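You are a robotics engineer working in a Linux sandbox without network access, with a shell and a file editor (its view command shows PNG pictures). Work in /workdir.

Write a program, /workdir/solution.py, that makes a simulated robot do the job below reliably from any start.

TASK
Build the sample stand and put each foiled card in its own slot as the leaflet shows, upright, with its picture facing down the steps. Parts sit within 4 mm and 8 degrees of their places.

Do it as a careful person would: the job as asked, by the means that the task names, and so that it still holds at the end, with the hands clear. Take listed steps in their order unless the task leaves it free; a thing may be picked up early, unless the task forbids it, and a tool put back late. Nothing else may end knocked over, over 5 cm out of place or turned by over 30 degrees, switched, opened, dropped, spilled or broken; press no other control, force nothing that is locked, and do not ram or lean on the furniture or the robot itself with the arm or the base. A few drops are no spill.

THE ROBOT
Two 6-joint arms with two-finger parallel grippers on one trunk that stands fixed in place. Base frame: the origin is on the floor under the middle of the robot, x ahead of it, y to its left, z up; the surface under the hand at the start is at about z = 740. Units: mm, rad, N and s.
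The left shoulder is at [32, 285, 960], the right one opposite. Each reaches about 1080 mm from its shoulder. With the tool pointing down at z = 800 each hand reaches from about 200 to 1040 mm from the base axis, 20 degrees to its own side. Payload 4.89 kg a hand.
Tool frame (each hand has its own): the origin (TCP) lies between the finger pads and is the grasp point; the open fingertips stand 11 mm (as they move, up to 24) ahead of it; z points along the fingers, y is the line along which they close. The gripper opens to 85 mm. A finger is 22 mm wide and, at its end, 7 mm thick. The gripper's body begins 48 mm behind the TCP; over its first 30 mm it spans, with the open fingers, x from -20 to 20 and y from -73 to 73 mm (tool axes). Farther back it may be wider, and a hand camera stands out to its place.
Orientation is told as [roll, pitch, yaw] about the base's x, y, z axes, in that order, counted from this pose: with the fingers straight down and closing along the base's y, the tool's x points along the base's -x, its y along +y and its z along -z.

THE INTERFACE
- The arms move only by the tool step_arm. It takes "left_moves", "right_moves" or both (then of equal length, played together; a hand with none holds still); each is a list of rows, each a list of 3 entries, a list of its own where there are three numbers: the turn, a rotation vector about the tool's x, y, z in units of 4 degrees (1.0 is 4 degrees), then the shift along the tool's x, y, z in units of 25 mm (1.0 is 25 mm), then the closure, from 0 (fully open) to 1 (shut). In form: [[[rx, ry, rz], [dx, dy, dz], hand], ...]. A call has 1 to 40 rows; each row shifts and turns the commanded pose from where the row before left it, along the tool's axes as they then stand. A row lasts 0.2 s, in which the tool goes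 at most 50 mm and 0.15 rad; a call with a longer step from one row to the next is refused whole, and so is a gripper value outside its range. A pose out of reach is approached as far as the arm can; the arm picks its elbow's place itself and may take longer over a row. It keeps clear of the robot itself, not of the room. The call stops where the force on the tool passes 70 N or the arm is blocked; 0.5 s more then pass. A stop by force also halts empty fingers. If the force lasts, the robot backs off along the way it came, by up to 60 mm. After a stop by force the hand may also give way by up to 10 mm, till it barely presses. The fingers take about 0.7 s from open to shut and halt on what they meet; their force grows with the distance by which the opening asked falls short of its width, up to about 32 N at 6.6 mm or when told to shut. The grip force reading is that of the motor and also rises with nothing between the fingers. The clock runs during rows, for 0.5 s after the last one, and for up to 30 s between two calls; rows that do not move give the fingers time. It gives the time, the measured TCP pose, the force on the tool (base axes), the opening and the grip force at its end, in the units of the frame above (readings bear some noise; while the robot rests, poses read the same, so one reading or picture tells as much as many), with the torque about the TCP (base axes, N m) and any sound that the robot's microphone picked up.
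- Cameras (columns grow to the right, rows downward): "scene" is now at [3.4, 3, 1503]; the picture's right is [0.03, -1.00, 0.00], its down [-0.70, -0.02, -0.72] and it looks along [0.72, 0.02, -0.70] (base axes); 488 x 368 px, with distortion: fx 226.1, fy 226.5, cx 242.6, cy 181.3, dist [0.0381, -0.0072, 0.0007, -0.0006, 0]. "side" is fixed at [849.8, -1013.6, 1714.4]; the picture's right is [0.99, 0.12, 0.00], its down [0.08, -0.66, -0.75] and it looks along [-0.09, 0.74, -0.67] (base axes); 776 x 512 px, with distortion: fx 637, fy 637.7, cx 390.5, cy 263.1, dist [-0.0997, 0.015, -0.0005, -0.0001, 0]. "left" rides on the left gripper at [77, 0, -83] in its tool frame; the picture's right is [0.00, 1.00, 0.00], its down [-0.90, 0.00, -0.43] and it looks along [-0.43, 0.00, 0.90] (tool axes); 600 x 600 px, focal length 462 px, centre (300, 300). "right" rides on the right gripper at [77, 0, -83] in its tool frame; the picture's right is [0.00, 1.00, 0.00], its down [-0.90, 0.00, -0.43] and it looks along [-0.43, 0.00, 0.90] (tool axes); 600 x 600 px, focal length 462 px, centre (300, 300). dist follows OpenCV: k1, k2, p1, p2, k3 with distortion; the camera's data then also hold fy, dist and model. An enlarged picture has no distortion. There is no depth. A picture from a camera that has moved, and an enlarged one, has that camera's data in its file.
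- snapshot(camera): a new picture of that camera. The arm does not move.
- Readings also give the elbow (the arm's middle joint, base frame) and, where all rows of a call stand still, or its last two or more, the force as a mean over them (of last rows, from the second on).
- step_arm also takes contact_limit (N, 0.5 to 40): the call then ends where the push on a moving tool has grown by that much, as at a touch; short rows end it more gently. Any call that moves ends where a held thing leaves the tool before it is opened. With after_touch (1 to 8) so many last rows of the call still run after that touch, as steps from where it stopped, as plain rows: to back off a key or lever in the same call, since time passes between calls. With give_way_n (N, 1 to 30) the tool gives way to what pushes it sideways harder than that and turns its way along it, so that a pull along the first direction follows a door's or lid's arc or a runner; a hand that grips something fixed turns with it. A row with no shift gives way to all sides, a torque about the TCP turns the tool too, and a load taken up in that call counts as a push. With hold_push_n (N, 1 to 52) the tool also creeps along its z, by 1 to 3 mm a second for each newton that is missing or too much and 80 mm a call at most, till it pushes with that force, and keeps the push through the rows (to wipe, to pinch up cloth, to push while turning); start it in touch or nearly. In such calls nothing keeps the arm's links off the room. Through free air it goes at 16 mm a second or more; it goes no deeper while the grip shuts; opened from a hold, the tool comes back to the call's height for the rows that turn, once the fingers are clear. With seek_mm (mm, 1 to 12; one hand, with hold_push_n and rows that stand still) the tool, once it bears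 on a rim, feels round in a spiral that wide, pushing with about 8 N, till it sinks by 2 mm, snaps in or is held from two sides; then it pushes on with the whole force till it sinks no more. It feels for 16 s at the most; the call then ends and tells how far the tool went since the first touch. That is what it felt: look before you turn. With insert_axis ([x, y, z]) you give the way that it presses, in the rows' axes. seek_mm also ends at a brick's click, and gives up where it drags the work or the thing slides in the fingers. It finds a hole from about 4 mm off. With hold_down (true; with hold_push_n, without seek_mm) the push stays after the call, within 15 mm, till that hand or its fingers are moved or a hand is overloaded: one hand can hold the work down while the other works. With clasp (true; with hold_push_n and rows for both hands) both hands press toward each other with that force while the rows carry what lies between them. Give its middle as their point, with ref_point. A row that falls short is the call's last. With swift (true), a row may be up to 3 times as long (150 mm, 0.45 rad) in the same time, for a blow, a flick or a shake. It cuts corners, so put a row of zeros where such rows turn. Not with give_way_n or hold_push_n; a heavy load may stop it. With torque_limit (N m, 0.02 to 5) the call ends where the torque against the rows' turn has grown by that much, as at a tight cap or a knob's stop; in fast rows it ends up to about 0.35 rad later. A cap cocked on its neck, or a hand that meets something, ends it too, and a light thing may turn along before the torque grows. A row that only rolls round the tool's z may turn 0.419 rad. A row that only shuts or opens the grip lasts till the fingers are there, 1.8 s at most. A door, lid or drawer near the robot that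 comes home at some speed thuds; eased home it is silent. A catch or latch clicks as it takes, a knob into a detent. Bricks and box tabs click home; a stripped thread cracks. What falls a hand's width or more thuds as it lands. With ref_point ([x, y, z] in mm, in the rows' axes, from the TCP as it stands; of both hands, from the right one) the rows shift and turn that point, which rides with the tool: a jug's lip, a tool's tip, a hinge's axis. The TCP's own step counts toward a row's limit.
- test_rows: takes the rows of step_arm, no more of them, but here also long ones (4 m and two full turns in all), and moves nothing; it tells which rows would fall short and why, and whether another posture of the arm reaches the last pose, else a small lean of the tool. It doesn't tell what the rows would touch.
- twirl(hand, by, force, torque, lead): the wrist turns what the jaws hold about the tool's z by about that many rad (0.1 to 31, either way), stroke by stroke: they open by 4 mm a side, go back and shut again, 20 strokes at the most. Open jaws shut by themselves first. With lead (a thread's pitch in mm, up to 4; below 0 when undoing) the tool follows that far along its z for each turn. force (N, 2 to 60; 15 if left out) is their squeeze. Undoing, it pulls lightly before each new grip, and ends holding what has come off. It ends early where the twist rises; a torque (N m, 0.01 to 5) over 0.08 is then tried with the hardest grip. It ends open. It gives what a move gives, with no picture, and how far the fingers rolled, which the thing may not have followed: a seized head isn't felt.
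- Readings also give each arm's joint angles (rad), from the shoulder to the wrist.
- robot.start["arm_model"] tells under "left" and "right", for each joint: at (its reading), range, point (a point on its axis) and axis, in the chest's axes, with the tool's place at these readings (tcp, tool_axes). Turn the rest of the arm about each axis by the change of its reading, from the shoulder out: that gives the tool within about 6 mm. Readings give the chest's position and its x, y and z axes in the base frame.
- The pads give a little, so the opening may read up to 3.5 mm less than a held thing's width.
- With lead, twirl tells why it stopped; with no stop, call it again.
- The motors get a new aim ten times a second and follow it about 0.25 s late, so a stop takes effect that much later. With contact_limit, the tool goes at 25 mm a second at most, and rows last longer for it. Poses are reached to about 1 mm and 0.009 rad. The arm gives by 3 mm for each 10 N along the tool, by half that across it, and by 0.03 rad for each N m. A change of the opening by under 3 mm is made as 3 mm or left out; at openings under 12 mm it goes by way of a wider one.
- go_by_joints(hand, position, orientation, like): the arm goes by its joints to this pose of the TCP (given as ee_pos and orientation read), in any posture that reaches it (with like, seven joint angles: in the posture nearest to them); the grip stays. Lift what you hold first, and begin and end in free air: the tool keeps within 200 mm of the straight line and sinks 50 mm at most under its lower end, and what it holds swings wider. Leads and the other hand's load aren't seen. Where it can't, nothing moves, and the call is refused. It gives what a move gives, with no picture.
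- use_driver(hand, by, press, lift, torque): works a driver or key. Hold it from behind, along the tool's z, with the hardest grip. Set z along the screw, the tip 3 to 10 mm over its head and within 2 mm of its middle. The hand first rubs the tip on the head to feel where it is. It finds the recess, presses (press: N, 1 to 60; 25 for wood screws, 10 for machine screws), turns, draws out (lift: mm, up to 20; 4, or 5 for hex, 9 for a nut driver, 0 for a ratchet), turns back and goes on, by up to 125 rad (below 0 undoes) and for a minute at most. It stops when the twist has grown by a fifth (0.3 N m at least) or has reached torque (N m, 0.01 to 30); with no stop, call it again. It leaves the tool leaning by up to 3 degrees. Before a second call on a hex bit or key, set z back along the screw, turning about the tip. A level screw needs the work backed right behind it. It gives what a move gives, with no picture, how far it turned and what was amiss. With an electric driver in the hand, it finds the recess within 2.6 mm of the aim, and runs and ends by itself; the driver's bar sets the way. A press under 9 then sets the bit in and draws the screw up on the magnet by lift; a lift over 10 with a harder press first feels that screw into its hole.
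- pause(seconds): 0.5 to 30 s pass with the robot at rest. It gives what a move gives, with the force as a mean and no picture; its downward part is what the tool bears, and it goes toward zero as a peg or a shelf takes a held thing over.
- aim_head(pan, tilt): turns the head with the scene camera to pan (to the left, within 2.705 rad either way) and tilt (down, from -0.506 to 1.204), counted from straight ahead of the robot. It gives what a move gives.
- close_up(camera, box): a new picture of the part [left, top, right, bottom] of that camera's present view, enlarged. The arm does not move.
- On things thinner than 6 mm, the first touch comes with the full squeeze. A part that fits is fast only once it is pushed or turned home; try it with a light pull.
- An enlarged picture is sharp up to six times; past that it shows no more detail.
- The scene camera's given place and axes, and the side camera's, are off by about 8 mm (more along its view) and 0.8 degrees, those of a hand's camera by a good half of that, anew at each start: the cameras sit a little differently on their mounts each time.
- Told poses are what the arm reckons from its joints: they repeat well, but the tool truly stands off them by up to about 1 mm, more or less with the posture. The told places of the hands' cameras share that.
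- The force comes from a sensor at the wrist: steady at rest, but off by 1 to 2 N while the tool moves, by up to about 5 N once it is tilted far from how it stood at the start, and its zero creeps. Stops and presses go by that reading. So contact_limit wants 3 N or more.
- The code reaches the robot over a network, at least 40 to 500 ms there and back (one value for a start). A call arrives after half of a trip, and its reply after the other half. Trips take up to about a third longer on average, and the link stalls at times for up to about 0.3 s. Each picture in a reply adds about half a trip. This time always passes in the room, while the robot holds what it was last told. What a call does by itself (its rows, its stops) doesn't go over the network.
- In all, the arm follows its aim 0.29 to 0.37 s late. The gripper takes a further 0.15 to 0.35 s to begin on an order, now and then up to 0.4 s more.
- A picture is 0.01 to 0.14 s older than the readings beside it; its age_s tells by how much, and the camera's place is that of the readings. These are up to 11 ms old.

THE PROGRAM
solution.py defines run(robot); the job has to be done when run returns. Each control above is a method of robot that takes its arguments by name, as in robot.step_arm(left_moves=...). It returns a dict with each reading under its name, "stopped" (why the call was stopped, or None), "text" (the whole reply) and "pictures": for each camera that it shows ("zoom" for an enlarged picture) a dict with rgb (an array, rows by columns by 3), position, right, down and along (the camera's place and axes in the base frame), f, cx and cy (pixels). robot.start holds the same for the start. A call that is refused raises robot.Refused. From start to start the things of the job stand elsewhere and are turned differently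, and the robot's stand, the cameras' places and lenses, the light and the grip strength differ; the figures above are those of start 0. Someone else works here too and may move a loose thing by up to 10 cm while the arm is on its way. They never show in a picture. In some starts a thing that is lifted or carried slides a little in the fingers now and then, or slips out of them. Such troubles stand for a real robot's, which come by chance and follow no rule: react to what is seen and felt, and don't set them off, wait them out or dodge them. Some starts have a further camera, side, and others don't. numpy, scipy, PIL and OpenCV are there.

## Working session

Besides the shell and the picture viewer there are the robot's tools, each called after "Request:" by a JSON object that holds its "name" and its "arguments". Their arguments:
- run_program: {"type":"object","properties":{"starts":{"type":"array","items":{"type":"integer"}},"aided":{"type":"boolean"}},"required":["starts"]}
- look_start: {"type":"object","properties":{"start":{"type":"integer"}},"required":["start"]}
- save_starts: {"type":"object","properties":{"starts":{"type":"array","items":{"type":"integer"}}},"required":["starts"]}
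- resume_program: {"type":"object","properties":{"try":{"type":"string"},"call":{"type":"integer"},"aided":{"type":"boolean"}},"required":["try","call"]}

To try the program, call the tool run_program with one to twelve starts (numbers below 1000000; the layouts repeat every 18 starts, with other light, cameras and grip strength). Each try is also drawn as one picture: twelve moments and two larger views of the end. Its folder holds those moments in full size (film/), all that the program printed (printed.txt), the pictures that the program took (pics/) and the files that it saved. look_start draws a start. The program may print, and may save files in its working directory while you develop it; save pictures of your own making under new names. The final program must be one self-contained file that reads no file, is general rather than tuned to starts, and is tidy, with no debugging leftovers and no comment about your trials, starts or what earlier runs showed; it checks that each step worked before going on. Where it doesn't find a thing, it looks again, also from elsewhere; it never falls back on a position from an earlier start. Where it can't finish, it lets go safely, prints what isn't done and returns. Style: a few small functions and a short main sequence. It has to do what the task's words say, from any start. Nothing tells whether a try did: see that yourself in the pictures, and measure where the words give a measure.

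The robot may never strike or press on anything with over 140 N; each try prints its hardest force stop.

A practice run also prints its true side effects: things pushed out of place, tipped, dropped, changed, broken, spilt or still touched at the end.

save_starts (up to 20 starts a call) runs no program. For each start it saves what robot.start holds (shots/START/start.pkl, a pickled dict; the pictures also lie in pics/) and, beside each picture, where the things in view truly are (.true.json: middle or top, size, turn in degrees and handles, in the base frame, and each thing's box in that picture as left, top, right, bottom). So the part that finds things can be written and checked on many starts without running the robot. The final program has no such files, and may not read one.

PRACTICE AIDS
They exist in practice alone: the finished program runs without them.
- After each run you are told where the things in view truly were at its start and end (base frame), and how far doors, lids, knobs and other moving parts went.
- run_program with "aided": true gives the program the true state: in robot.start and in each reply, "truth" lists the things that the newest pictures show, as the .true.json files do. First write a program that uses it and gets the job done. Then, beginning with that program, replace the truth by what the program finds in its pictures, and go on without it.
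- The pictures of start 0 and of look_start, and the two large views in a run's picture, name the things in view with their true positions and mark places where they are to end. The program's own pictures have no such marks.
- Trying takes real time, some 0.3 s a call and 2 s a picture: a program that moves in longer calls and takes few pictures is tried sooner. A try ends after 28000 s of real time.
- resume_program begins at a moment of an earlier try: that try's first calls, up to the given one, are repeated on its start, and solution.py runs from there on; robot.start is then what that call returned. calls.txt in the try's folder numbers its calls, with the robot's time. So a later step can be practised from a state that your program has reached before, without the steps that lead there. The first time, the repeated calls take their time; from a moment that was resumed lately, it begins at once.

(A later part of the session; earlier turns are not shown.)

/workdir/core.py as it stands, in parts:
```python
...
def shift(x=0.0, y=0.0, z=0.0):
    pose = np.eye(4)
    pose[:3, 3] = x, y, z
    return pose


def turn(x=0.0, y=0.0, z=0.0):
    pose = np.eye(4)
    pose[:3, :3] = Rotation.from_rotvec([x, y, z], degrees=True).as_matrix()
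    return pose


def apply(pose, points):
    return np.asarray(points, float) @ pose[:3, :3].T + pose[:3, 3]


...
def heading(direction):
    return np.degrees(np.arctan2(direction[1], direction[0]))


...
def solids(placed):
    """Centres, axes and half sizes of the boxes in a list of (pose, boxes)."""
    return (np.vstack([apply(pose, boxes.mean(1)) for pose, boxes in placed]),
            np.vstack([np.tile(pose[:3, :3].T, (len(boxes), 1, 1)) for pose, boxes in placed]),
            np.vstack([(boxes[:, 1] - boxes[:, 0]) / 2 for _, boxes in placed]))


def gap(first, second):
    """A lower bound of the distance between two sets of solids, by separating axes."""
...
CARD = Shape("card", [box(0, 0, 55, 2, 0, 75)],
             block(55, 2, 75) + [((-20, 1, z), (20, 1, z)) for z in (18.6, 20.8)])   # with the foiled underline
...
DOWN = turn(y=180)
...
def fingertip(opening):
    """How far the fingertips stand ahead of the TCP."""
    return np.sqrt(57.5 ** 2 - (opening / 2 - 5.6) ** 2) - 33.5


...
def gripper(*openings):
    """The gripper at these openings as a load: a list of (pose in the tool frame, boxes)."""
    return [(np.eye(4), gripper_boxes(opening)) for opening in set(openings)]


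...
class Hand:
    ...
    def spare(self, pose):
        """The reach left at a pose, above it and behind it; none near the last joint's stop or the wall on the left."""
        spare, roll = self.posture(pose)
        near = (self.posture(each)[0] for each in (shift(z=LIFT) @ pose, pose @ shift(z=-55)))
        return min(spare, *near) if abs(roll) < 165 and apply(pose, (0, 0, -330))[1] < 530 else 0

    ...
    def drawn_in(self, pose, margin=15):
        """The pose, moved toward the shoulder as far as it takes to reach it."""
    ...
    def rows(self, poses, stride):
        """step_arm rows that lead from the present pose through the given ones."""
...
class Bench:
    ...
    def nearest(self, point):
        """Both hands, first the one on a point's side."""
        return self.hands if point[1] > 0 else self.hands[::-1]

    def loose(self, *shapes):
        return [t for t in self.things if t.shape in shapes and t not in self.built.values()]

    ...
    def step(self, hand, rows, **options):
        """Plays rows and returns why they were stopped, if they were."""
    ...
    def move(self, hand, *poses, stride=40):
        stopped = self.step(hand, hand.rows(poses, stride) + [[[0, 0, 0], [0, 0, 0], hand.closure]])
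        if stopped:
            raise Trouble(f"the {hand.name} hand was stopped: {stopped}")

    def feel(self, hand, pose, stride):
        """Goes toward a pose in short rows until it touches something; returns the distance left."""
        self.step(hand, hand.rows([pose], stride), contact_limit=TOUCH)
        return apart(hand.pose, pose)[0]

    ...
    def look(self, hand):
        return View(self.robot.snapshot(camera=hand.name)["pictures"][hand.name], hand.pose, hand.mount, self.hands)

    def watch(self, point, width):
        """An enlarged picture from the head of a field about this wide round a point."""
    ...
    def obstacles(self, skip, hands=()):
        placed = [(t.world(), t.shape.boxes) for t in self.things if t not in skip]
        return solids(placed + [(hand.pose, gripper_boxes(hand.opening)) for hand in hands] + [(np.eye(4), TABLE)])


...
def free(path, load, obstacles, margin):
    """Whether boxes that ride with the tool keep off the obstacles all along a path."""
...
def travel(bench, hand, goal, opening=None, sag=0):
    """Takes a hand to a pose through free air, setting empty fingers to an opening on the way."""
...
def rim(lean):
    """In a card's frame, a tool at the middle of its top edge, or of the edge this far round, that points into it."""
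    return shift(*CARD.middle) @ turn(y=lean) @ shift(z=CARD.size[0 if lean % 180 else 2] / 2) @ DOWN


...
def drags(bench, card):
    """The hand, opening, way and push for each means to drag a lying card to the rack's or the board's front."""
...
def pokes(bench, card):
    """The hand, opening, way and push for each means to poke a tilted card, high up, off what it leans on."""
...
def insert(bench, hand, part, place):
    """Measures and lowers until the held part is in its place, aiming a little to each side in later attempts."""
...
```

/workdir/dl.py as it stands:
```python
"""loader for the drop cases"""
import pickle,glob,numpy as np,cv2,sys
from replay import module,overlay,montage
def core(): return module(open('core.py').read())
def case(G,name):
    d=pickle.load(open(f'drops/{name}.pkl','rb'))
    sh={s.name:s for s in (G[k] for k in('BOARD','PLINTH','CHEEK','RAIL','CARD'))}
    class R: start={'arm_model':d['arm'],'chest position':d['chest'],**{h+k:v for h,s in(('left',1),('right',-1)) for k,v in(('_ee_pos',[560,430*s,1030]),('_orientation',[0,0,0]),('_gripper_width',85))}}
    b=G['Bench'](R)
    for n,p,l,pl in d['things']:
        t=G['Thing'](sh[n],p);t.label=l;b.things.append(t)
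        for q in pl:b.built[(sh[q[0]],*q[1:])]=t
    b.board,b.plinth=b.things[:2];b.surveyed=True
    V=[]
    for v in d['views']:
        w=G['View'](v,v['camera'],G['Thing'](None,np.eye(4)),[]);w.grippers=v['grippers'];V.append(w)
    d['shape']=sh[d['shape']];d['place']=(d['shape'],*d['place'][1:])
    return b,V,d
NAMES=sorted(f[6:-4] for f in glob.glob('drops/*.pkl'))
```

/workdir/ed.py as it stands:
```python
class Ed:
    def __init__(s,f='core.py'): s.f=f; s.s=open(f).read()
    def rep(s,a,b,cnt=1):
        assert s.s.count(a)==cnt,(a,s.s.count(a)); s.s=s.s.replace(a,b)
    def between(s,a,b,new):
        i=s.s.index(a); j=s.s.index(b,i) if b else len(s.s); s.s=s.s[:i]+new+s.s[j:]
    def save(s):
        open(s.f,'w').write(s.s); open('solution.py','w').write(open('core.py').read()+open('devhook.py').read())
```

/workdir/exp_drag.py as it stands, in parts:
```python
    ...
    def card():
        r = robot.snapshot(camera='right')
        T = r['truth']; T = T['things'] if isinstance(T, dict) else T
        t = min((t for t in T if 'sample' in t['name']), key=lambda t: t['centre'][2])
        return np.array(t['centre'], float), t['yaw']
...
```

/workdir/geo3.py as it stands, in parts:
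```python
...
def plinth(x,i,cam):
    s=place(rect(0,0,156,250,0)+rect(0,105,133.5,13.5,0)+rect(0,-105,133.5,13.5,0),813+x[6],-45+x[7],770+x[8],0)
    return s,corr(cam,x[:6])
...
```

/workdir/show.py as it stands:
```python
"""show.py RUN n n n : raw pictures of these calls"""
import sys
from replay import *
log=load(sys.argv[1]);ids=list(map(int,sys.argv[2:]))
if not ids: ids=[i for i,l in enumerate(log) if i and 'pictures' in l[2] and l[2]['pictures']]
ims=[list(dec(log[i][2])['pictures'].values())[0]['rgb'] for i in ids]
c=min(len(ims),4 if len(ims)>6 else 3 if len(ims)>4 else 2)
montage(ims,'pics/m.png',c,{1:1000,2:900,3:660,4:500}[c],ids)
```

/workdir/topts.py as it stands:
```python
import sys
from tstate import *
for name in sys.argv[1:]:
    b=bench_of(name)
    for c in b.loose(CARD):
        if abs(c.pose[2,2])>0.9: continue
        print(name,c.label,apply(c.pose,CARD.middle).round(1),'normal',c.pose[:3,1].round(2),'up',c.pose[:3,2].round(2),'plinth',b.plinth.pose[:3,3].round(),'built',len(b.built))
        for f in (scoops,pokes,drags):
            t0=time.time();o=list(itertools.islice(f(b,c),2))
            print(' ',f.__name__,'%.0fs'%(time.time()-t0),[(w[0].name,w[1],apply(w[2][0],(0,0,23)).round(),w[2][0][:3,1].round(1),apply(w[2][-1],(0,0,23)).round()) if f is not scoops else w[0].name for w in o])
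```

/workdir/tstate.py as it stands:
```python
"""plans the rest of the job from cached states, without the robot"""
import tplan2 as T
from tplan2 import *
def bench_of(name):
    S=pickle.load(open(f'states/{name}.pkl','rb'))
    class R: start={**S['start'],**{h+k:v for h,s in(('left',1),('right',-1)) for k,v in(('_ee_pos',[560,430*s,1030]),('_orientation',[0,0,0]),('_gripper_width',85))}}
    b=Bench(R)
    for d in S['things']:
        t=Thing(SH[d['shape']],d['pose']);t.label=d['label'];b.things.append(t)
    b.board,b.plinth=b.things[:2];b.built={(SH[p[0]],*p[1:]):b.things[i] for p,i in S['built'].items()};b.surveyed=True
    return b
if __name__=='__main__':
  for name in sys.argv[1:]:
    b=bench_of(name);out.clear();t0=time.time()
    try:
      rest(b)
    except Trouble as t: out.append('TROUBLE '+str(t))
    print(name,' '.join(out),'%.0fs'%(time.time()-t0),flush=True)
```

```bash
cd /workdir && grep -nE "Setback|SLID|DROP|AGAIN lacking|PLAN" runs/039_start4012/printed.txt | cut -c1-170 | tail -32; grep -n "AGAIN lacking" -B6 runs/039_start4012/printed.txt | grep "#" | cut -c1-60 | tail -20; sed -n 1,3p runs/039_start4012/calls.txt; awk '{print $1,$2,$3,$4}' runs/039_start4012/calls.txt | sed -n 400,470p | tr '\n' ';' | cut -c1-2500
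```

```text
206:DROP black star card of step 2 row 9 at [  6.29 -51.61 151.44] call 218
208:Setback: practice drop.
226:AGAIN lacking [] built 7
227:PLAN card ('cream', 'wreath') [ 903.86 -247.33  751.57] right tool z [ 0.04 -0.01 -1.  ] x [-0.   -1.    0.01] tips [ 0.  0. 19.] dir [ 0.  0. -1.] spare 66
245:PLAN card ('blue', 'wreath') [ 801.9  -247.02  750.87] right tool z [-0.01  0.38 -0.92] x [ 0.   -0.92 -0.38] tips [ 0.  0. 23.] dir [ 0.38  0.   -0.92] spare 170
263:PLAN card ('black', 'flower') [ 751.5  -247.07  752.09] right tool z [-0.02  0.25 -0.97] x [ 0.01 -0.97 -0.26] tips [ 0.  0. 21.] dir [ 0.26  0.   -0.97] spare 211
281:SLID False [ 853.61 -333.14  788.32] [-0.94  0.36 89.92] -> [ 853.61 -333.14  788.32] [-0.94  0.36 89.92] up [-0.02  0.01  1.  ]
282:SLID False [ 701.25 -332.7   790.39] [ 1.25 -0.3  90.12] -> [ 701.25 -332.7   790.39] [ 1.25 -0.3  90.12] up [ 0.02 -0.01  1.  ]
283:SLID False [793.41 -55.84 797.63] [  90.36   73.11 -179.87] -> [793.41 -55.84 797.63] [  90.36   73.11 -179.87] up [ 0.  1. -0.]
287:SLID True [ 834.39 -130.76  854.54] [59.42  0.77 89.44] -> [ 654.16 -179.46  779.34] [59.13  0.89 89.25] up [ 0.86 -0.    0.51]
302:AGAIN lacking [] built 10
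303:PLAN card ('cream', 'star') [ 854.46 -333.74  751.02] right tool z [ 0.02 -0.01 -1.  ] x [-0.   -1.    0.01] tips [ 0.  0. 19.] dir [ 0.  0. -1.] spare 122
321:SLID False [ 701.56 -332.82  789.45] [ 2.51 -0.87 90.05] -> [ 701.56 -332.82  789.45] [ 2.51 -0.87 90.05] up [ 0.04 -0.02  1.  ]
322:SLID False [794.96 -55.97 797.15] [  90.17   73.13 -179.83] -> [794.96 -55.97 797.15] [  90.17   73.13 -179.83] up [-0.  1. -0.]
326:SLID True [ 807.21 -145.79  837.92] [76.98 -0.18 83.87] -> [ 654.1  -196.    764.12] [ 76.98  -0.18 179.54] up [0.01 0.97 0.23]
341:AGAIN lacking [] built 11
342:PLAN card ('blue', 'flower') [ 699.75 -331.84  751.97] right tool z [-0.04  0.02 -1.  ] x [ 0.   -1.   -0.02] tips [ 0.  0. 63.] dir [ 0.  0. -1.] spare 240
361:SLID False [796.28 -56.09 796.79] [ 89.52  72.95 179.92] -> [796.28 -56.09 796.79] [ 89.52  72.95 179.92] up [-0.01  1.    0.  ]
362:SLID False [ 819.76 -167.63  777.59] [ 90.72 -65.63  89.44] -> [ 819.76 -167.63  777.59] [ 90.72 -65.63  89.44] up [ 1.    0.   -0.01]
363:Setback: the blue star card of step 1 is not in sight or out of reach.
376:AGAIN lacking [] built 12
377:SLID False [793.4  -55.64 797.43] [  90.42   72.4  -179.47] -> [793.4  -55.64 797.43] [  90.42   72.4  -179.47] up [-0.  1. -0.]
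378:SLID False [ 819.46 -168.15  778.66] [ 90.11 -65.38  89.91] -> [ 819.46 -168.15  778.66] [ 90.11 -65.38  89.91] up [ 1.  0. -0.]
379:Setback: the blue star card of step 1 is not in sight or out of reach.
393:AGAIN lacking [] built 11
395:SLID False [793.45 -55.68 797.47] [  90.47   72.08 -179.47] -> [793.45 -55.68 797.47] [  90.47   72.08 -179.47] up [-0.  1. -0.]
396:SLID False [ 819.59 -168.38  778.07] [ 90.22 -65.42  89.85] -> [ 819.59 -168.38  778.07] [ 90.22 -65.42  89.85] up [ 1.  0. -0.]
397:Setback: the blue star card of step 1 is not in sight or out of reach.
410:AGAIN lacking [] built 12
411:SLID False [793.37 -55.43 797.64] [  90.42   72.38 -179.61] -> [793.37 -55.43 797.64] [  90.42   72.38 -179.61] up [ 0.  1. -0.]
412:SLID False [ 819.59 -168.24  778.17] [ 90.21 -65.46  89.86] -> [ 819.59 -168.24  778.17] [ 90.21 -65.46  89.86] up [ 1.  0. -0.]
413:Setback: the blue star card of step 1 is not in sight or out of reach.
296-   #332 search(10 views) card 0.80 d=-0.00 -0.15 0.06 -0
297-   #332 fit(10 views) 
335-   #379 search(10 views) card 0.85 d=1.89 -0.84 1.40 1.2
336-   #379 search(10 views) card 0.84 d=-0.00 -0.01 0.09 0.
337-   #379 fit(10 views) 
372-   #422 fit(10 views) card 0.94 d=0.11 3.14 0.48 0.32 0.
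373-   #422 fit(10 views) 
388-   #441 fit(10 views) card 0.90 d=-0.29 -4.38 -0.78 -0.5
389-   #441 fit(10 views) 
406-   #460 fit(10 views) card 0.88 d=-0.11 0.18 0.25 0.08 -
407-   #460 fit(10 views) 
1 3.4 s step_arm
2 5.5 s step_arm
3 5.6 s close_up
400 884.1 s snapshot;401 884.3 s close_up;402 891.7 s step_arm;403 895.9 s step_arm;404 901.0 s step_arm;405 901.1 s snapshot;406 905.2 s step_arm;407 905.2 s close_up;408 909.2 s step_arm;409 909.2 s snapshot;410 911.5 s step_arm;411 911.6 s snapshot;412 915.9 s step_arm;413 916.0 s snapshot;414 920.3 s step_arm;415 920.4 s snapshot;416 924.7 s step_arm;417 924.7 s snapshot;418 929.1 s step_arm;419 929.2 s snapshot;420 933.5 s step_arm;421 933.5 s close_up;422 933.7 s close_up;423 945.9 s step_arm;424 946.0 s snapshot;425 950.1 s step_arm;426 950.2 s close_up;427 954.3 s step_arm;428 954.3 s snapshot;429 956.6 s step_arm;430 956.7 s snapshot;431 961.0 s step_arm;432 961.1 s snapshot;433 965.4 s step_arm;434 965.5 s snapshot;435 969.8 s step_arm;436 969.9 s snapshot;437 974.2 s step_arm;438 974.3 s snapshot;439 978.6 s step_arm;440 978.7 s close_up;441 978.8 s close_up;442 990.7 s step_arm;443 990.8 s snapshot;444 994.9 s step_arm;445 995.0 s close_up;446 998.8 s step_arm;447 998.9 s snapshot;448 1001.2 s step_arm;449 1001.3 s snapshot;450 1005.6 s step_arm;451 1005.6 s snapshot;452 1010.0 s step_arm;453 1010.0 s snapshot;454 1014.4 s step_arm;455 1014.4 s snapshot;456 1018.7 s step_arm;457 1018.8 s snapshot;458 1023.1 s step_arm;459 1023.2 s close_up;460 1023.4 s close_up;
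```

```bash
cd /workdir && (time python3 mkstate.py 039_start4012:423) 2>&1 | tail -5; python3 show.py 039_start4012 401 405 407 413 415 417 419 421; sed -n '/^def pokes/,/^# ---/p' core.py
```

```text
423 t 945.9 built 12 held []

real	3m15.140s
user	3m32.157s
sys	0m2.742s
def pokes(bench, card):
    """The hand, opening, way and push for each means to poke a tilted card, high up, off what it leans on."""
    others, board = bench.obstacles([card]), bench.board.pose
    downhill = card.pose[:2, 1] * np.sign(card.pose[2, 1]) / norm(card.pose[:2, 1])
    spots = [card.pose @ rim(lean) @ shift(along) for lean in (0, 90, -90, 180) for along in (0, 20, -20)]
    spots = sorted((spot for spot in spots if spot[:2, 2] @ downhill > -0.3), key=lambda spot: -spot[2, 3])
    for spot, length, lean, yaw, z, hand in itertools.product(
            spots, (70, 40), (0, 25, -25), (0, 180, 90, -90), (15, 27, 33), bench.nearest(card.pose[:, 3])):
        opening = 8 if yaw % 180 else 30
        behind = shift(*spot[:2, 3], board[2, 3] + z + abs(lean) / 5) @ turn(z=heading(spot[:2, 2])) @ shift(-18)
        start = behind @ turn(z=yaw) @ turn(y=lean) @ shift(z=fingertip(opening)) @ DOWN
        way = behind[:2, 0] + downhill / 2
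        push = shift(*length * way / norm(way))
        load = gripper(opening) + [(inv(start) @ shift(z=5) @ card.pose, CARD.boxes)]
        if (behind[2, 3] < spot[2, 3] + 2 and min(hand.spare(start), hand.spare(push @ start)) > 10
                and (abs(apply(inv(board) @ push @ card.pose, CARD.middle)[:2]) < BOARD.size[:2] / 2 - 8).all()
                and gap(solids(load[:1]), solids(load[1:])) > 0 and free([start, start, push @ start], load, others, 1.5)):
            yield hand, opening, [start, push @ start], 4


# ---------------------------------------------------------------- picking and placing
```

View /workdir/pics/m.png

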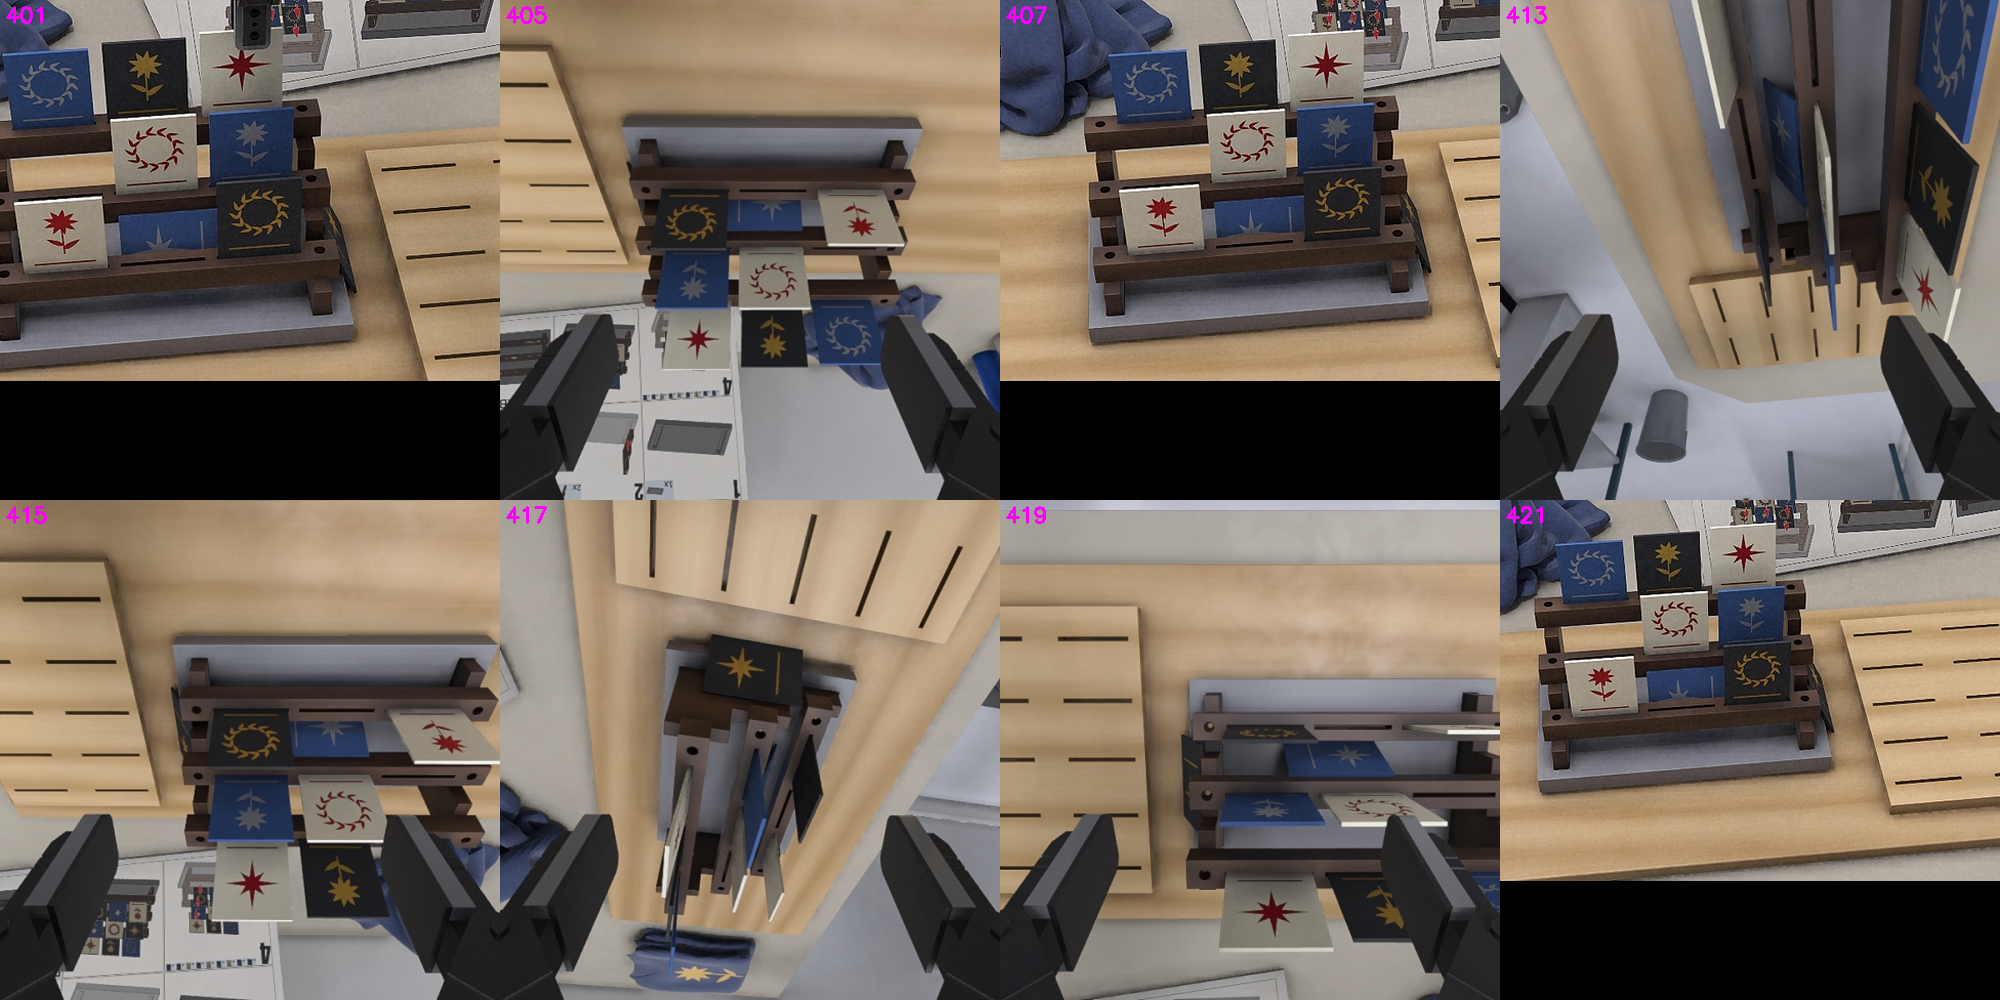

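```bash
cd /workdir && python3 - <<'EOF'
from ed import Ed
e=Ed()
e.rep("[(inv(start) @ shift(z=5) @ card.pose, CARD.boxes)]","[(inv(start) @ shift(*4 * downhill, 5) @ card.pose, CARD.boxes)]")
e.save()
EOF
cat tplan2.py | head -30; python3 topts.py 039_start4012_423 013_start2021_167 037_start4007_372 015_start2022_266 016_start2018_298 014_start2019_212
```

```text
"""plans the rest of the job on the drop cases, without the robot"""
from dl import *
import time
G=core();globals().update({k:v for k,v in G.items() if not k.startswith('__')})
np.set_printoptions(precision=2,suppress=True,linewidth=150)
SH={s.name:s for s in (BOARD,PLINTH,CHEEK,RAIL,CARD)}
def load(name):
    b,V,d=case(G,name);F=pickle.load(open(f'found/{name}.pkl','rb'))
    if d['shape'] is not CARD:
        b.things=[t for t in b.things if t not in b.loose(CHEEK,RAIL)]
        F=[f for f in F if f[0] in('cheek','rail') and all(apart(f[1],t.pose)[0]>3 for t in b.built.values())]
    for n,p,l in F:
        t=Thing(SH[n],p);t.label=l;b.things.append(t)
    return b,d
def H(hold): 
    tip=apply(hold,(0,0,24));return '(%.0f,%.0f,%.0f d%.1f,%.1f,%.1f)'%(*tip,*hold[:3,2])
out=[]
def pk(bench,part,hand,hold,tool):
    odd=hold[2,2]>-0.7 or tool[2,2]>-0.7 or not level(bench,part) or apply(hold,(0,0,24))[2]>40
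    out.append('%s:%s'%(part.shape.name[:2],hand.name[0])+(H(hold)+'tilt%.0f'%np.degrees(np.arccos(-tool[2,2])) if odd else ''))
    part.pose=part.grasped=inv(hold);part.holder=hand
def sd(bench,part,spot): out.append('[stage %.0f %.0f]'%tuple(spot[:2,3]));part.pose=spot;part.holder=None
def sp(bench,part,place): part.pose=seat(bench,place);part.holder=None;bench.built[place]=part;out.append('|')
def ho(bench,part,taker,hold): out.append('HO'+taker.name[0]+H(hold));part.pose=part.grasped=inv(hold);part.holder=taker
def sc(bench,part,hand,hold,tool):
    out.append('SCOOP'+hand.name[0]+H(hold)+str(tool[:3,2])+str(tool[:3,0]));part.pose=part.grasped=inv(hold);part.holder=hand
def sl(bench,card):
    for hand,opening,path in itertools.chain(pokes(bench,card) if abs(card.pose[2,1])<0.9945 else (),drags(bench,card)):
        card.pose=path[-1]@inv(path[0])@card.pose;q=inv(bench.board.pose)@card.pose;m=apply(q,CARD.middle)
        out.append('from %s z %s'%(np.round(apply(inv(bench.board.pose),path[0][:3,3])),path[0][:3,2]));out.append('SLIDE%s op%d turn%.0f to %s up %s'%(hand.name[0],opening,sum(spin_of(b@inv(a))[2] for a,b in zip(path,path[1:])),np.round(m),q[:3,2]))
039_start4012_423 ('blue', 'star') [793.4 -55.6 797.4] normal [-0.95 -0.    0.3 ] up [-0.  1. -0.] plinth [812. -45. 752.] built 12
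  scoops 0s []
  pokes 1s []
  drags 5s []
039_start4012_423 ('black', 'star') [ 819.5 -168.2  778.7] normal [ 0.   -0.91  0.42] up [ 1.  0. -0.] plinth [812. -45. 752.] built 12
  scoops 0s []
  pokes 1s []
  drags 2s []
037_start4007_372 ('black', 'wreath') [ 661.8 -197.3  759.6] normal [ 0.33  0.01 -0.94] up [-0.94 -0.   -0.33] plinth [812.   6. 752.] built 13
  scoops 0s []
  pokes 0s []
  drags 0s [('left', 30, array([ 687., -197.,  766.]), array([ 0., -1.,  0.]), array([ 714., -179.,  766.])), ('left', 30, array([ 687., -197.,  766.]), array([ 0., -1.,  0.]), array([ 714., -179.,  766.]))]
```

```bash
cd /workdir && cat > /tmp/d1.py <<'EOF'
import sys; sys.path.insert(0,'/workdir')
from tstate import *
bench=bench_of('039_start4012_423')
card=[c for c in bench.loose(CARD) if c.label[0]=='black'][0]
others, board = bench.obstacles([card]), bench.board.pose
print(board[:3,3],heading(board[:2,0]),heading(bench.plinth.pose[:2,0]))
downhill = card.pose[:2, 1] * np.sign(card.pose[2, 1]) / norm(card.pose[:2, 1])
spots = [card.pose @ rim(lean) @ shift(along) for lean in (0, 90, -90, 180) for along in (0, 20, -20)]
spots = sorted((spot for spot in spots if spot[:2, 2] @ downhill > -0.3), key=lambda spot: -spot[2, 3])
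for spot in spots:
  print('spot',spot[:3,3],spot[:3,2])
  for lean, yaw, z in itertools.product((0, 25, -25), (0, 180, 90, -90), (15, 27, 33)):
        hand=bench.right;length=40
        opening = 8 if yaw % 180 else 30
        behind = shift(*spot[:2, 3], board[2, 3] + z + abs(lean) / 5) @ turn(z=heading(spot[:2, 2])) @ shift(-18)
        start = behind @ turn(z=yaw) @ turn(y=lean) @ shift(z=fingertip(opening)) @ DOWN
        way = behind[:2, 0] + downhill / 2
        push = shift(*length * way / norm(way))
        load = gripper(opening) + [(inv(start) @ shift(*4 * downhill, 5) @ card.pose, CARD.boxes)]
        g=[gap(solids([(p@q,bx) for q,bx in [l]]),others) for p in (start,push@start) for l in load]
        if behind[2, 3] < spot[2, 3] + 2 and g[0]>-3: print('  ',lean,yaw,z,'spare %.0f'%hand.spare(start),'self %.1f'%gap(solids(load[:1]), solids(load[1:])),np.round(g,1))
EOF
python3 /tmp/d1.py
```

```text
[803.13 -25.1  739.06] -0.10770523278059625 0.28531785988096536
spot [ 799.47 -156.7   803.68] [-0.   -0.42 -0.91]
spot [ 819.47 -156.7   803.66] [-0.   -0.42 -0.91]
spot [ 839.47 -156.7   803.65] [-0.   -0.42 -0.91]
spot [ 781.97 -159.82  796.88] [ 1.  0. -0.]
spot [ 856.97 -159.82  796.82] [-1. -0.  0.]
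   25 180 27 spare -81 self 8.0 [ -2.9   3.1 -17.4   7.3]
   25 180 33 spare -82 self 8.0 [ -0.6   3.1 -17.8   7.3]
   -25 0 27 spare 0 self 8.0 [ -2.9   3.1 -17.4   7.3]
   -25 0 33 spare 0 self 8.0 [ -0.6   3.1 -17.8   7.3]
spot [ 781.96 -168.15  778.69] [ 1.  0. -0.]
   25 -90 27 spare 204 self -0.0 [0.5 3.1 5.3 7.3]
   25 -90 33 spare 204 self 0.0 [-0.5  3.1 10.8  7.3]
   -25 90 27 spare 204 self -0.0 [0.5 3.1 8.2 7.3]
   -25 90 33 spare 204 self 0.0 [-0.5  3.1 13.6  7.3]
spot [ 856.96 -168.15  778.64] [-1. -0.  0.]
   25 90 27 spare 95 self -0.0 [-0.6  3.1  0.1  7.3]
   25 90 33 spare 94 self -0.0 [-0.6  3.1  0.2  7.3]
   -25 -90 27 spare 95 self -0.0 [0.9 3.1 8.3 7.3]
   -25 -90 33 spare 94 self -0.0 [ 1.8  3.1 13.8  7.3]
spot [ 781.94 -176.49  760.51] [ 1.  0. -0.]
spot [ 856.94 -176.48  760.45] [-1. -0.  0.]
```

```bash
cd /workdir && cat > /tmp/e2.py <<'EOF'
from ed import Ed
e=Ed()
e.rep("spots, (70, 40), (0, 25, -25), (0, 180, 90, -90)","spots, (70, 40), (0, 25, -25, 35, -35), (0, 180, 90, -90)")
e.rep("@ turn(z=heading(spot[:2, 2])) @ shift(-18)","@ turn(z=heading(spot[:2, 2])) @ shift(-20)")
e.rep('''            yield hand, opening, [start, push @ start], 4

''','''            yield hand, opening, [start, push @ start], 4


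def tips(bench, card):
    """The hand, opening, way and push for each means to tip a steep card, by its top edge, off what it leans on."""
    others = bench.obstacles([card])
    downhill = card.pose[:2, 1] * np.sign(card.pose[2, 1]) / norm(card.pose[:2, 1])
    top = max((card.pose @ rim(lean) for lean in (0, 90, -90, 180)), key=lambda edge: edge[2, 3])
    for lean, along, yaw, hand in itertools.product((35, 45, 25), (0, 15, -15), (0, 180), bench.nearest(top[:, 3])):
        start = shift(*apply(top, (along, 0, 0))) @ turn(z=heading(downhill)) @ turn(y=lean) @ shift(4, 0, fingertip(14))
        path = [shift(*length * downhill) @ start @ turn(z=yaw) @ DOWN for length in (0, 8, 24)]
        if hand.spare(path[0]) > 10 and free([path[1] @ shift(z=-65)] + path[1:], gripper(14), others, 0):
            yield hand, 14, path, 3

''')
e.rep('''    ways = itertools.chain(pokes(bench, card) if tilt > 6 else (), drags(bench, card) if tilt < 45 else ())
''','''    ways = itertools.chain(pokes(bench, card) if 6 < tilt < 87 else (), drags(bench, card) if tilt < 45 else (),
                           tips(bench, card) if 55 < tilt < 87 else ())
''')
e.rep('''    travel(bench, hand, hand.drawn_in(shift(z=65) @ path[0], 5), opening)
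    bench.feel(hand, shift(z=6) @ path[0], 4)
    press = {"hold_push_n": push} if bench.feel(hand, shift(z=-10) @ path[0], 1) > 1.5 else {}
    path = [shift(z=hand.pose[2, 3] - path[0][2, 3]) @ pose for pose in path]
''','''    travel(bench, hand, path[0] @ shift(z=-65), opening)
    bench.feel(hand, path[0] @ shift(z=-6), 4)
    press = {"hold_push_n": push} if bench.feel(hand, path[0] @ shift(z=10), 1) > 1.5 else {}
    path = [shift(*hand.pose[:3, 3] - path[0][:3, 3]) @ pose for pose in path]
''')
e.rep('''    bench.focus = card.pose[:2, 3]
    bench.move(hand, hand.drawn_in(shift(z=65) @ hand.pose, 5), stride=6)
    return True
''','''    bench.focus = card.pose[:2, 3]
    bench.move(hand, hand.drawn_in(hand.pose @ shift(z=-65), 5), stride=6)
    return True
''')
e.save()
EOF
python3 /tmp/e2.py; sed -i 's/for f in (scoops,pokes,drags)/for f in (scoops,pokes,drags,tips)/; s/w\[2\]\[0\]\[:3,1\].round(1)/w[2][0][:3,2].round(1),w[2][0][:3,1].round(1)/' topts.py;  python3 topts.py 039_start4012_423; python3 mkstate.py 039_start4012:423
```

```text
039_start4012_423 ('blue', 'star') [793.4 -55.6 797.4] normal [-0.95 -0.    0.3 ] up [-0.  1. -0.] plinth [812. -45. 752.] built 12
  scoops 0s []
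  pokes 3s []
  drags 7s []
  tips 0s []
039_start4012_423 ('black', 'star') [ 819.5 -168.2  778.7] normal [ 0.   -0.91  0.42] up [ 1.  0. -0.] plinth [812. -45. 752.] built 12
  scoops 0s []
  pokes 2s [('right', 8, array([ 762., -169.,  774.]), array([-0. ,  0.6, -0.8]), array([1., 0., 0.]), array([ 798., -187.,  774.])), ('right', 8, array([ 762., -169.,  774.]), array([-0. ,  0.6, -0.8]), array([-1., -0.,  0.]), array([ 798., -187.,  774.]))]
  drags 2s []
  tips 0s [('right', 14, array([ 819., -161.,  802.]), array([-0. ,  0.6, -0.8]), array([1., 0., 0.]), array([ 819., -185.,  802.])), ('right', 14, array([ 819., -161.,  802.]), array([-0. ,  0.6, -0.8]), array([-1., -0.,  0.]), array([ 819., -185.,  802.]))]
423 t 945.9 built 12 held []
```

```bash
cd /workdir && python3 - <<'EOF'
from ed import Ed
e=Ed()
e.between("    for lean, along, yaw, hand in itertools.product((35, 45, 25)","\n\n# ----",'''    for lean, along, yaw, hand in itertools.product(
            (35, 45, 25), (0, 15, -15), (90, -90, 0, 180), bench.nearest(top[:, 3])):
        start = shift(*apply(top, (along, 0, 0))) @ turn(z=heading(downhill)) @ turn(y=lean) @ shift(5, 0, fingertip(2))
        path = [shift(*length * downhill) @ start @ turn(z=yaw) @ DOWN for length in (0, 8, 24)]
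        if hand.spare(path[0]) > 10 and free([path[1] @ shift(z=-65)] + path[1:], gripper(2), others, 0):
            yield hand, 2, path, 3
''')
e.save()
EOF
python3 topts.py 039_start4012_423; python3 mkstate.py 039_start4012:423
```

```text
039_start4012_423 ('blue', 'star') [793.4 -55.6 797.4] normal [-0.95 -0.    0.3 ] up [-0.  1. -0.] plinth [812. -45. 752.] built 12
  scoops 0s []
  pokes 3s []
  drags 7s []
  tips 0s [('right', 2, array([797., -56., 821.]), array([ 0.6,  0. , -0.8]), array([0.8, 0. , 0.6]), array([773., -56., 821.])), ('left', 2, array([797., -56., 821.]), array([ 0.6,  0. , -0.8]), array([0.8, 0. , 0.6]), array([773., -56., 821.]))]
039_start4012_423 ('black', 'star') [ 819.5 -168.2  778.7] normal [ 0.   -0.91  0.42] up [ 1.  0. -0.] plinth [812. -45. 752.] built 12
  scoops 0s []
  pokes 1s [('right', 8, array([ 762., -169.,  774.]), array([-0. ,  0.6, -0.8]), array([1., 0., 0.]), array([ 798., -187.,  774.])), ('right', 8, array([ 762., -169.,  774.]), array([-0. ,  0.6, -0.8]), array([-1., -0.,  0.]), array([ 798., -187.,  774.]))]
  drags 2s []
  tips 0s [('right', 2, array([ 819., -161.,  801.]), array([-0. ,  0.6, -0.8]), array([-0. ,  0.8,  0.6]), array([ 819., -185.,  801.])), ('right', 2, array([ 819., -161.,  801.]), array([-0. ,  0.6, -0.8]), array([1., 0., 0.]), array([ 819., -185.,  801.]))]
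423 t 945.9 built 12 held []
```

Request:
{"name": "resume_program", "arguments": {"try": "039_start4012", "call": 423}}

```text
start 4012: the program ran to its end; ended at 1495 s after 198 calls; force stops 0; side effects: none; picture: runs/042_start4012/film.png
truly, at the start (base frame, mm): stepped cheek middle [720.0, 305.0, 798.0], turned -90.0 degrees; stepped cheek middle [886.0, 305.0, 798.0], turned -90.0 degrees; card rail middle [803.0, 240.0, 761.0], turned 0.0 degrees; flower sample middle [753.0, -333.0, 789.0], turned -90.0 degrees; star sample middle [853.0, -247.0, 789.0], turned -90.0 degrees; wreath sample middle [703.0, -247.0, 789.0], turned -90.0 degrees; card rail middle [803.0, 185.0, 761.0], turned 0.0 degrees; star sample middle [803.0, -333.0, 789.0], turned -90.0 degrees; wreath sample middle [903.0, -247.0, 789.0], turned -90.0 degrees; flower sample middle [703.0, -333.0, 789.0], turned -90.0 degrees; card rail middle [803.0, 130.0, 761.0], turned 0.0 degrees; wreath sample middle [803.0, -247.0, 789.0], turned -90.0 degrees; flower sample middle [753.0, -247.0, 789.0], turned -90.0 degrees; star sample middle [853.0, -333.0, 789.0], turned -90.0 degrees; stand plinth middle [813.0, -45.0, 761.0], turned -90.0 degrees
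truly, at the end (base frame, mm): stepped cheek middle [814.0, -150.0, 806.0], turned -90.0 degrees; stepped cheek middle [814.0, 60.0, 806.0], turned -90.0 degrees; card rail middle [770.0, -45.0, 799.0], turned 90.0 degrees; flower sample middle [768.0, 19.0, 833.0], turned -90.0 degrees; star sample middle [794.0, -56.0, 796.0], turned 0.0 degrees; wreath sample middle [770.0, -109.0, 833.0], turned -90.0 degrees; card rail middle [814.0, -45.0, 825.0], turned -90.0 degrees; star sample middle [846.0, -184.0, 765.0], turned -90.0 degrees; wreath sample middle [812.0, -45.0, 859.0], turned -90.0 degrees; flower sample middle [812.0, -109.0, 859.0], turned -90.0 degrees; card rail middle [858.0, -44.0, 851.0], turned 90.0 degrees; wreath sample middle [855.0, 20.0, 885.0], turned -90.0 degrees; flower sample middle [858.0, -44.0, 885.0], turned -90.0 degrees; star sample middle [860.0, -108.0, 885.0], turned -90.0 degrees; folded blue t-shirt middle [824.0, 475.0, 771.0], turned -89.0 degrees; folded blue t-shirt middle [823.0, 467.0, 750.0], turned -91.0 degrees
 797.18] normal [-0.94  0.    0.34] up [-0.  1. -0.]
AGAIN lacking [] built 12
SLID False [ 845.44 -183.53  765.25] [ 90.59 -24.04  89.93] -> [ 845.44 -183.53  765.25] [ 90.59 -24.04  89.93] up [ 1.    0.   -0.01]
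SLID False [793.43 -55.89 797.18] [  90.21   69.93 -179.79] -> [793.43 -55.89 797.18] [  90.21   69.93 -179.79] up [-0.  1. -0.]
Setback: the blue star card of step 1 is not in sight or out of reach.
Not done: blue star card of step 1, black star card of step 2



                                                                                                                                                                                                                                                                                                                                                                                                                                                                                                                                                                                                                                                                                                                                                                                                                                                                                                                                                                                                                                                                                                                                                                                                                                                                                                                                                                                                                                                                                                                                                                                                                                                                                                                                                                                                                                                                                                                                                                                                                                                                                
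cpu 137.1 calls 199
```

```bash
cd /workdir && grep -vE "search|fit\(|SEATED" runs/042_start4012/printed.txt | cut -c1-200 | head -70
```

```text
RESUMED 423 945.9 945.9
AGAIN card ('blue', 'star') [794.15 -55.74 797.89] normal [-0.95 -0.    0.3 ] up [-0.  1. -0.]
AGAIN card ('black', 'star') [ 818.85 -168.38  778.4 ] normal [-0.   -0.91  0.41] up [ 1. -0. -0.]
AGAIN lacking [] built 12
   #21 feel went [ 35.   -2.  -49.3] left 0.72 F [-1.6, -2.5, 1.5] T [0.32, -0.03, 0.22] 
   #22 STOP stopped in row 7 (right hand): touch
   #22 feel went [ 2.6  0.1 -3.3] left 11.43 F [-1.4, -2.8, 2.0] T [0.3, -0.02, 0.22] 
SLID True [794.15 -55.74 797.89] [  90.41   72.53 -179.44] -> [774.15 -55.91 791.59] [  91.37   72.53 -178.27] up [-0.01  1.   -0.01]
AGAIN card ('blue', 'flower') [ 810.37 -108.69  859.64] normal [-1.   -0.01 -0.05] up [-0.05 -0.    1.  ]
AGAIN card ('black', 'star') [ 819.51 -168.33  778.14] normal [ 0.   -0.91  0.41] up [ 1.  0. -0.]
AGAIN card ('blue', 'star') [793.58 -55.68 796.85] normal [-0.95 -0.    0.32] up [-0.  1. -0.]
AGAIN lacking [] built 11
   #45 feel went [ -1.2  33.2 -47.9] left 0.68 F [-1.0, -0.6, 0.4] T [-0.05, -0.01, -0.04] 
   #46 STOP stopped in row 12 (right hand): touch
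   #46 feel went [-0.4  4.3 -6.7] left 8.48 F [-0.5, -1.4, 0.6] T [0.03, 0.03, -0.01] 
SLID True [ 819.51 -168.33  778.14] [ 90.17 -65.49  89.89] -> [ 855.18 -180.12  769.64] [ 90.18 -65.9   90.  ] up [ 1.  0. -0.]
AGAIN card ('blue', 'star') [793.37 -55.71 796.92] normal [-0.95 -0.    0.32] up [-0.  1.  0.]
AGAIN card ('black', 'star') [ 844.89 -173.9   774.33] normal [ 0.   -0.77  0.64] up [ 1.   -0.   -0.01]
AGAIN lacking [] built 12
   #69 feel went [ 42.2   0.3 -40.1] left 0.52 F [-1.1, -2.7, 1.6] T [0.3, 0.1, 0.31] 
   #70 STOP stopped in row 11 (right hand): touch
   #70 feel went [ 4.7 -0.4 -4.4] left 9.69 F [-1.3, -2.7, 2.1] T [0.28, 0.06, 0.31] 
SLID True [793.37 -55.71 796.92] [  89.99   71.43 -179.74] -> [774.79 -55.64 791.03] [  89.99   71.52 -179.91] up [-0.  1.  0.]
AGAIN card ('black', 'star') [ 845.86 -183.44  764.93] normal [ 0.01 -0.4   0.92] up [ 1.    0.   -0.01]
AGAIN card ('blue', 'star') [793.96 -55.89 797.  ] normal [-0.94 -0.    0.33] up [-0.  1. -0.]
AGAIN lacking [] built 12
SLID False [ 845.86 -183.44  764.93] [ 90.84 -23.49  89.93] -> [ 845.86 -183.44  764.93] [ 90.84 -23.49  89.93] up [ 1.    0.   -0.01]
   #93 feel went [ 41.2   0.2 -41.7] left 1.11 F [1.1, -0.1, 2.4] T [0.04, 0.36, 0.05] 
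   #94 STOP stopped in row 10 (left hand): touch
   #94 feel went [ 5.7  0.1 -3.4] left 10.16 F [0.9, 0.1, 3.7] T [0.01, 0.34, 0.01] 
SLID True [793.96 -55.89 797.  ] [  90.2    70.54 -179.69] -> [775.14 -55.76 790.71] [ 88.67  70.23 179.24] up [-0.01  1.    0.01]
AGAIN card ('black', 'star') [ 845.65 -183.41  764.85] normal [ 0.01 -0.4   0.92] up [ 1.    0.   -0.01]
AGAIN card ('blue', 'star') [793.43 -55.71 796.95] normal [-0.94  0.    0.34] up [ 0.  1. -0.]
AGAIN lacking [] built 12
SLID False [ 845.65 -183.41  764.85] [ 90.78 -23.7   89.92] -> [ 845.65 -183.41  764.85] [ 90.78 -23.7   89.92] up [ 1.    0.   -0.01]
   #118 feel went [ 42.5   0.  -39.7] left 1.03 F [0.3, -0.3, 3.2] T [0.05, 0.37, 0.07] 
   #119 STOP stopped in row 10 (left hand): touch
   #119 feel went [ 4.6  0.4 -4.4] left 10.00 F [0.3, 0.1, 3.5] T [0.02, 0.28, 0.03] 
SLID True [793.43 -55.71 796.95] [  90.14   70.35 -179.9 ] -> [774.81 -55.91 790.71] [ 89.8   70.27 179.89] up [-0.  1.  0.]
AGAIN card ('black', 'star') [ 845.48 -183.35  764.76] normal [ 0.01 -0.41  0.91] up [ 1.    0.   -0.01]
AGAIN card ('blue', 'star') [793.43 -55.75 796.94] normal [-0.94  0.    0.35] up [-0.  1. -0.]
AGAIN lacking [] built 12
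SLID False [ 845.48 -183.35  764.76] [ 90.51 -24.12  89.94] -> [ 845.48 -183.35  764.76] [ 90.51 -24.12  89.94] up [ 1.    0.   -0.01]
SLID False [793.43 -55.75 796.94] [  90.73   69.77 -179.25] -> [793.43 -55.75 796.94] [  90.73   69.77 -179.25] up [-0.  1. -0.]
Setback: the blue star card of step 1 is not in sight or out of reach.
AGAIN card ('black', 'star') [ 845.43 -183.7   765.08] normal [ 0.01 -0.41  0.91] up [ 1.   -0.   -0.01]
AGAIN card ('blue', 'star') [793.81 -55.84 796.92] normal [-0.94  0.    0.35] up [ 0.  1. -0.]
AGAIN lacking [] built 12
SLID False [ 845.43 -183.7   765.08] [ 90.4  -24.35  89.82] -> [ 845.43 -183.7   765.08] [ 90.4  -24.35  89.82] up [ 1.   -0.   -0.01]
SLID False [793.81 -55.84 796.92] [  90.33   69.41 -179.71] -> [793.81 -55.84 796.92] [  90.33   69.41 -179.71] up [ 0.  1. -0.]
Setback: the blue star card of step 1 is not in sight or out of reach.
AGAIN card ('black', 'star') [ 845.57 -183.61  765.17] normal [ 0.01 -0.41  0.91] up [ 1.    0.   -0.01]
AGAIN card ('blue', 'star') [793.73 -55.83 797.02] normal [-0.94 -0.    0.35] up [-0.  1. -0.]
AGAIN lacking [] built 12
SLID False [ 845.57 -183.61  765.17] [ 90.51 -24.21  89.97] -> [ 845.57 -183.61  765.17] [ 90.51 -24.21  89.97] up [ 1.    0.   -0.01]
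SLID False [793.73 -55.83 797.02] [  90.03   69.63 -179.93] -> [793.73 -55.83 797.02] [  90.03   69.63 -179.93] up [-0.  1. -0.]
Setback: the blue star card of step 1 is not in sight or out of reach.
AGAIN card ('black', 'star') [ 845.44 -183.53  765.25] normal [ 0.01 -0.41  0.91] up [ 1.    0.   -0.01]
AGAIN card ('blue', 'star') [793.43 -55.89 797.18] normal [-0.94  0.    0.34] up [-0.  1. -0.]
AGAIN lacking [] built 12
SLID False [ 845.44 -183.53  765.25] [ 90.59 -24.04  89.93] -> [ 845.44 -183.53  765.25] [ 90.59 -24.04  89.93] up [ 1.    0.   -0.01]
SLID False [793.43 -55.89 797.18] [  90.21   69.93 -179.79] -> [793.43 -55.89 797.18] [  90.21   69.93 -179.79] up [-0.  1. -0.]
Setback: the blue star card of step 1 is not in sight or out of reach.
Not done: blue star card of step 1, black star card of step 2



                                                                                                                                                                                                        
cpu 137.1 calls 199
```

```bash
cd /workdir && cat > exp_tip.py <<'EOF'

def _truth(b, near):
    r = b.robot.snapshot(camera='right'); T = r['truth']; T = T['things'] if isinstance(T, dict) else T
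    t = min((t for t in T if 'sample' in t['name']), key=lambda t: norm(np.subtract(t['centre'], near)))
    return np.array(t['centre'], float), t['yaw']
def build(b):
    card = [c for c in b.loose(CARD) if c.label[0] == 'blue'][0]; near = apply(card.pose, CARD.middle)
    hand, opening, path0, push = next(tips(b, card))
    for push, dz in ((7, 0), (7, -1.5), (10, 1.5), (12, -3)):
        path = [shift(z=dz) @ p for p in path0]
        travel(b, hand, path[0] @ shift(z=-65), opening)
        c0 = _truth(b, near)
        b.feel(hand, path[0] @ shift(z=-6), 4); b.feel(hand, path[0] @ shift(z=10), 1)
        print('touch', hand.pose[:3, 3] - path[0][:3, 3])
        b.step(hand, hand.rows([hand.pose] * 5, 6), hold_push_n=push); print('pressed', hand.pose[:3, 3] - path[0][:3, 3], _truth(b, near))
        b.look(hand); b.watch(near, 200)
        path = [shift(*hand.pose[:3, 3] - path[0][:3, 3]) @ pose for pose in path]
        b.step(hand, hand.rows(path, 2), contact_limit=push + 9, hold_push_n=push); print('went', hand.pose[:3, 3] - path[0][:3, 3])
        b.look(hand)
        b.move(hand, hand.pose @ shift(z=-65), stride=6)
        c1 = _truth(b, near); print('PUSH', push, dz, c0, '->', c1)
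        if norm(c1[0] - c0[0]) > 5: break
EOF
python3 mkstate.py 039_start4012:423 exp_tip.py
```

```text
423 t 945.9 built 12 held []
```

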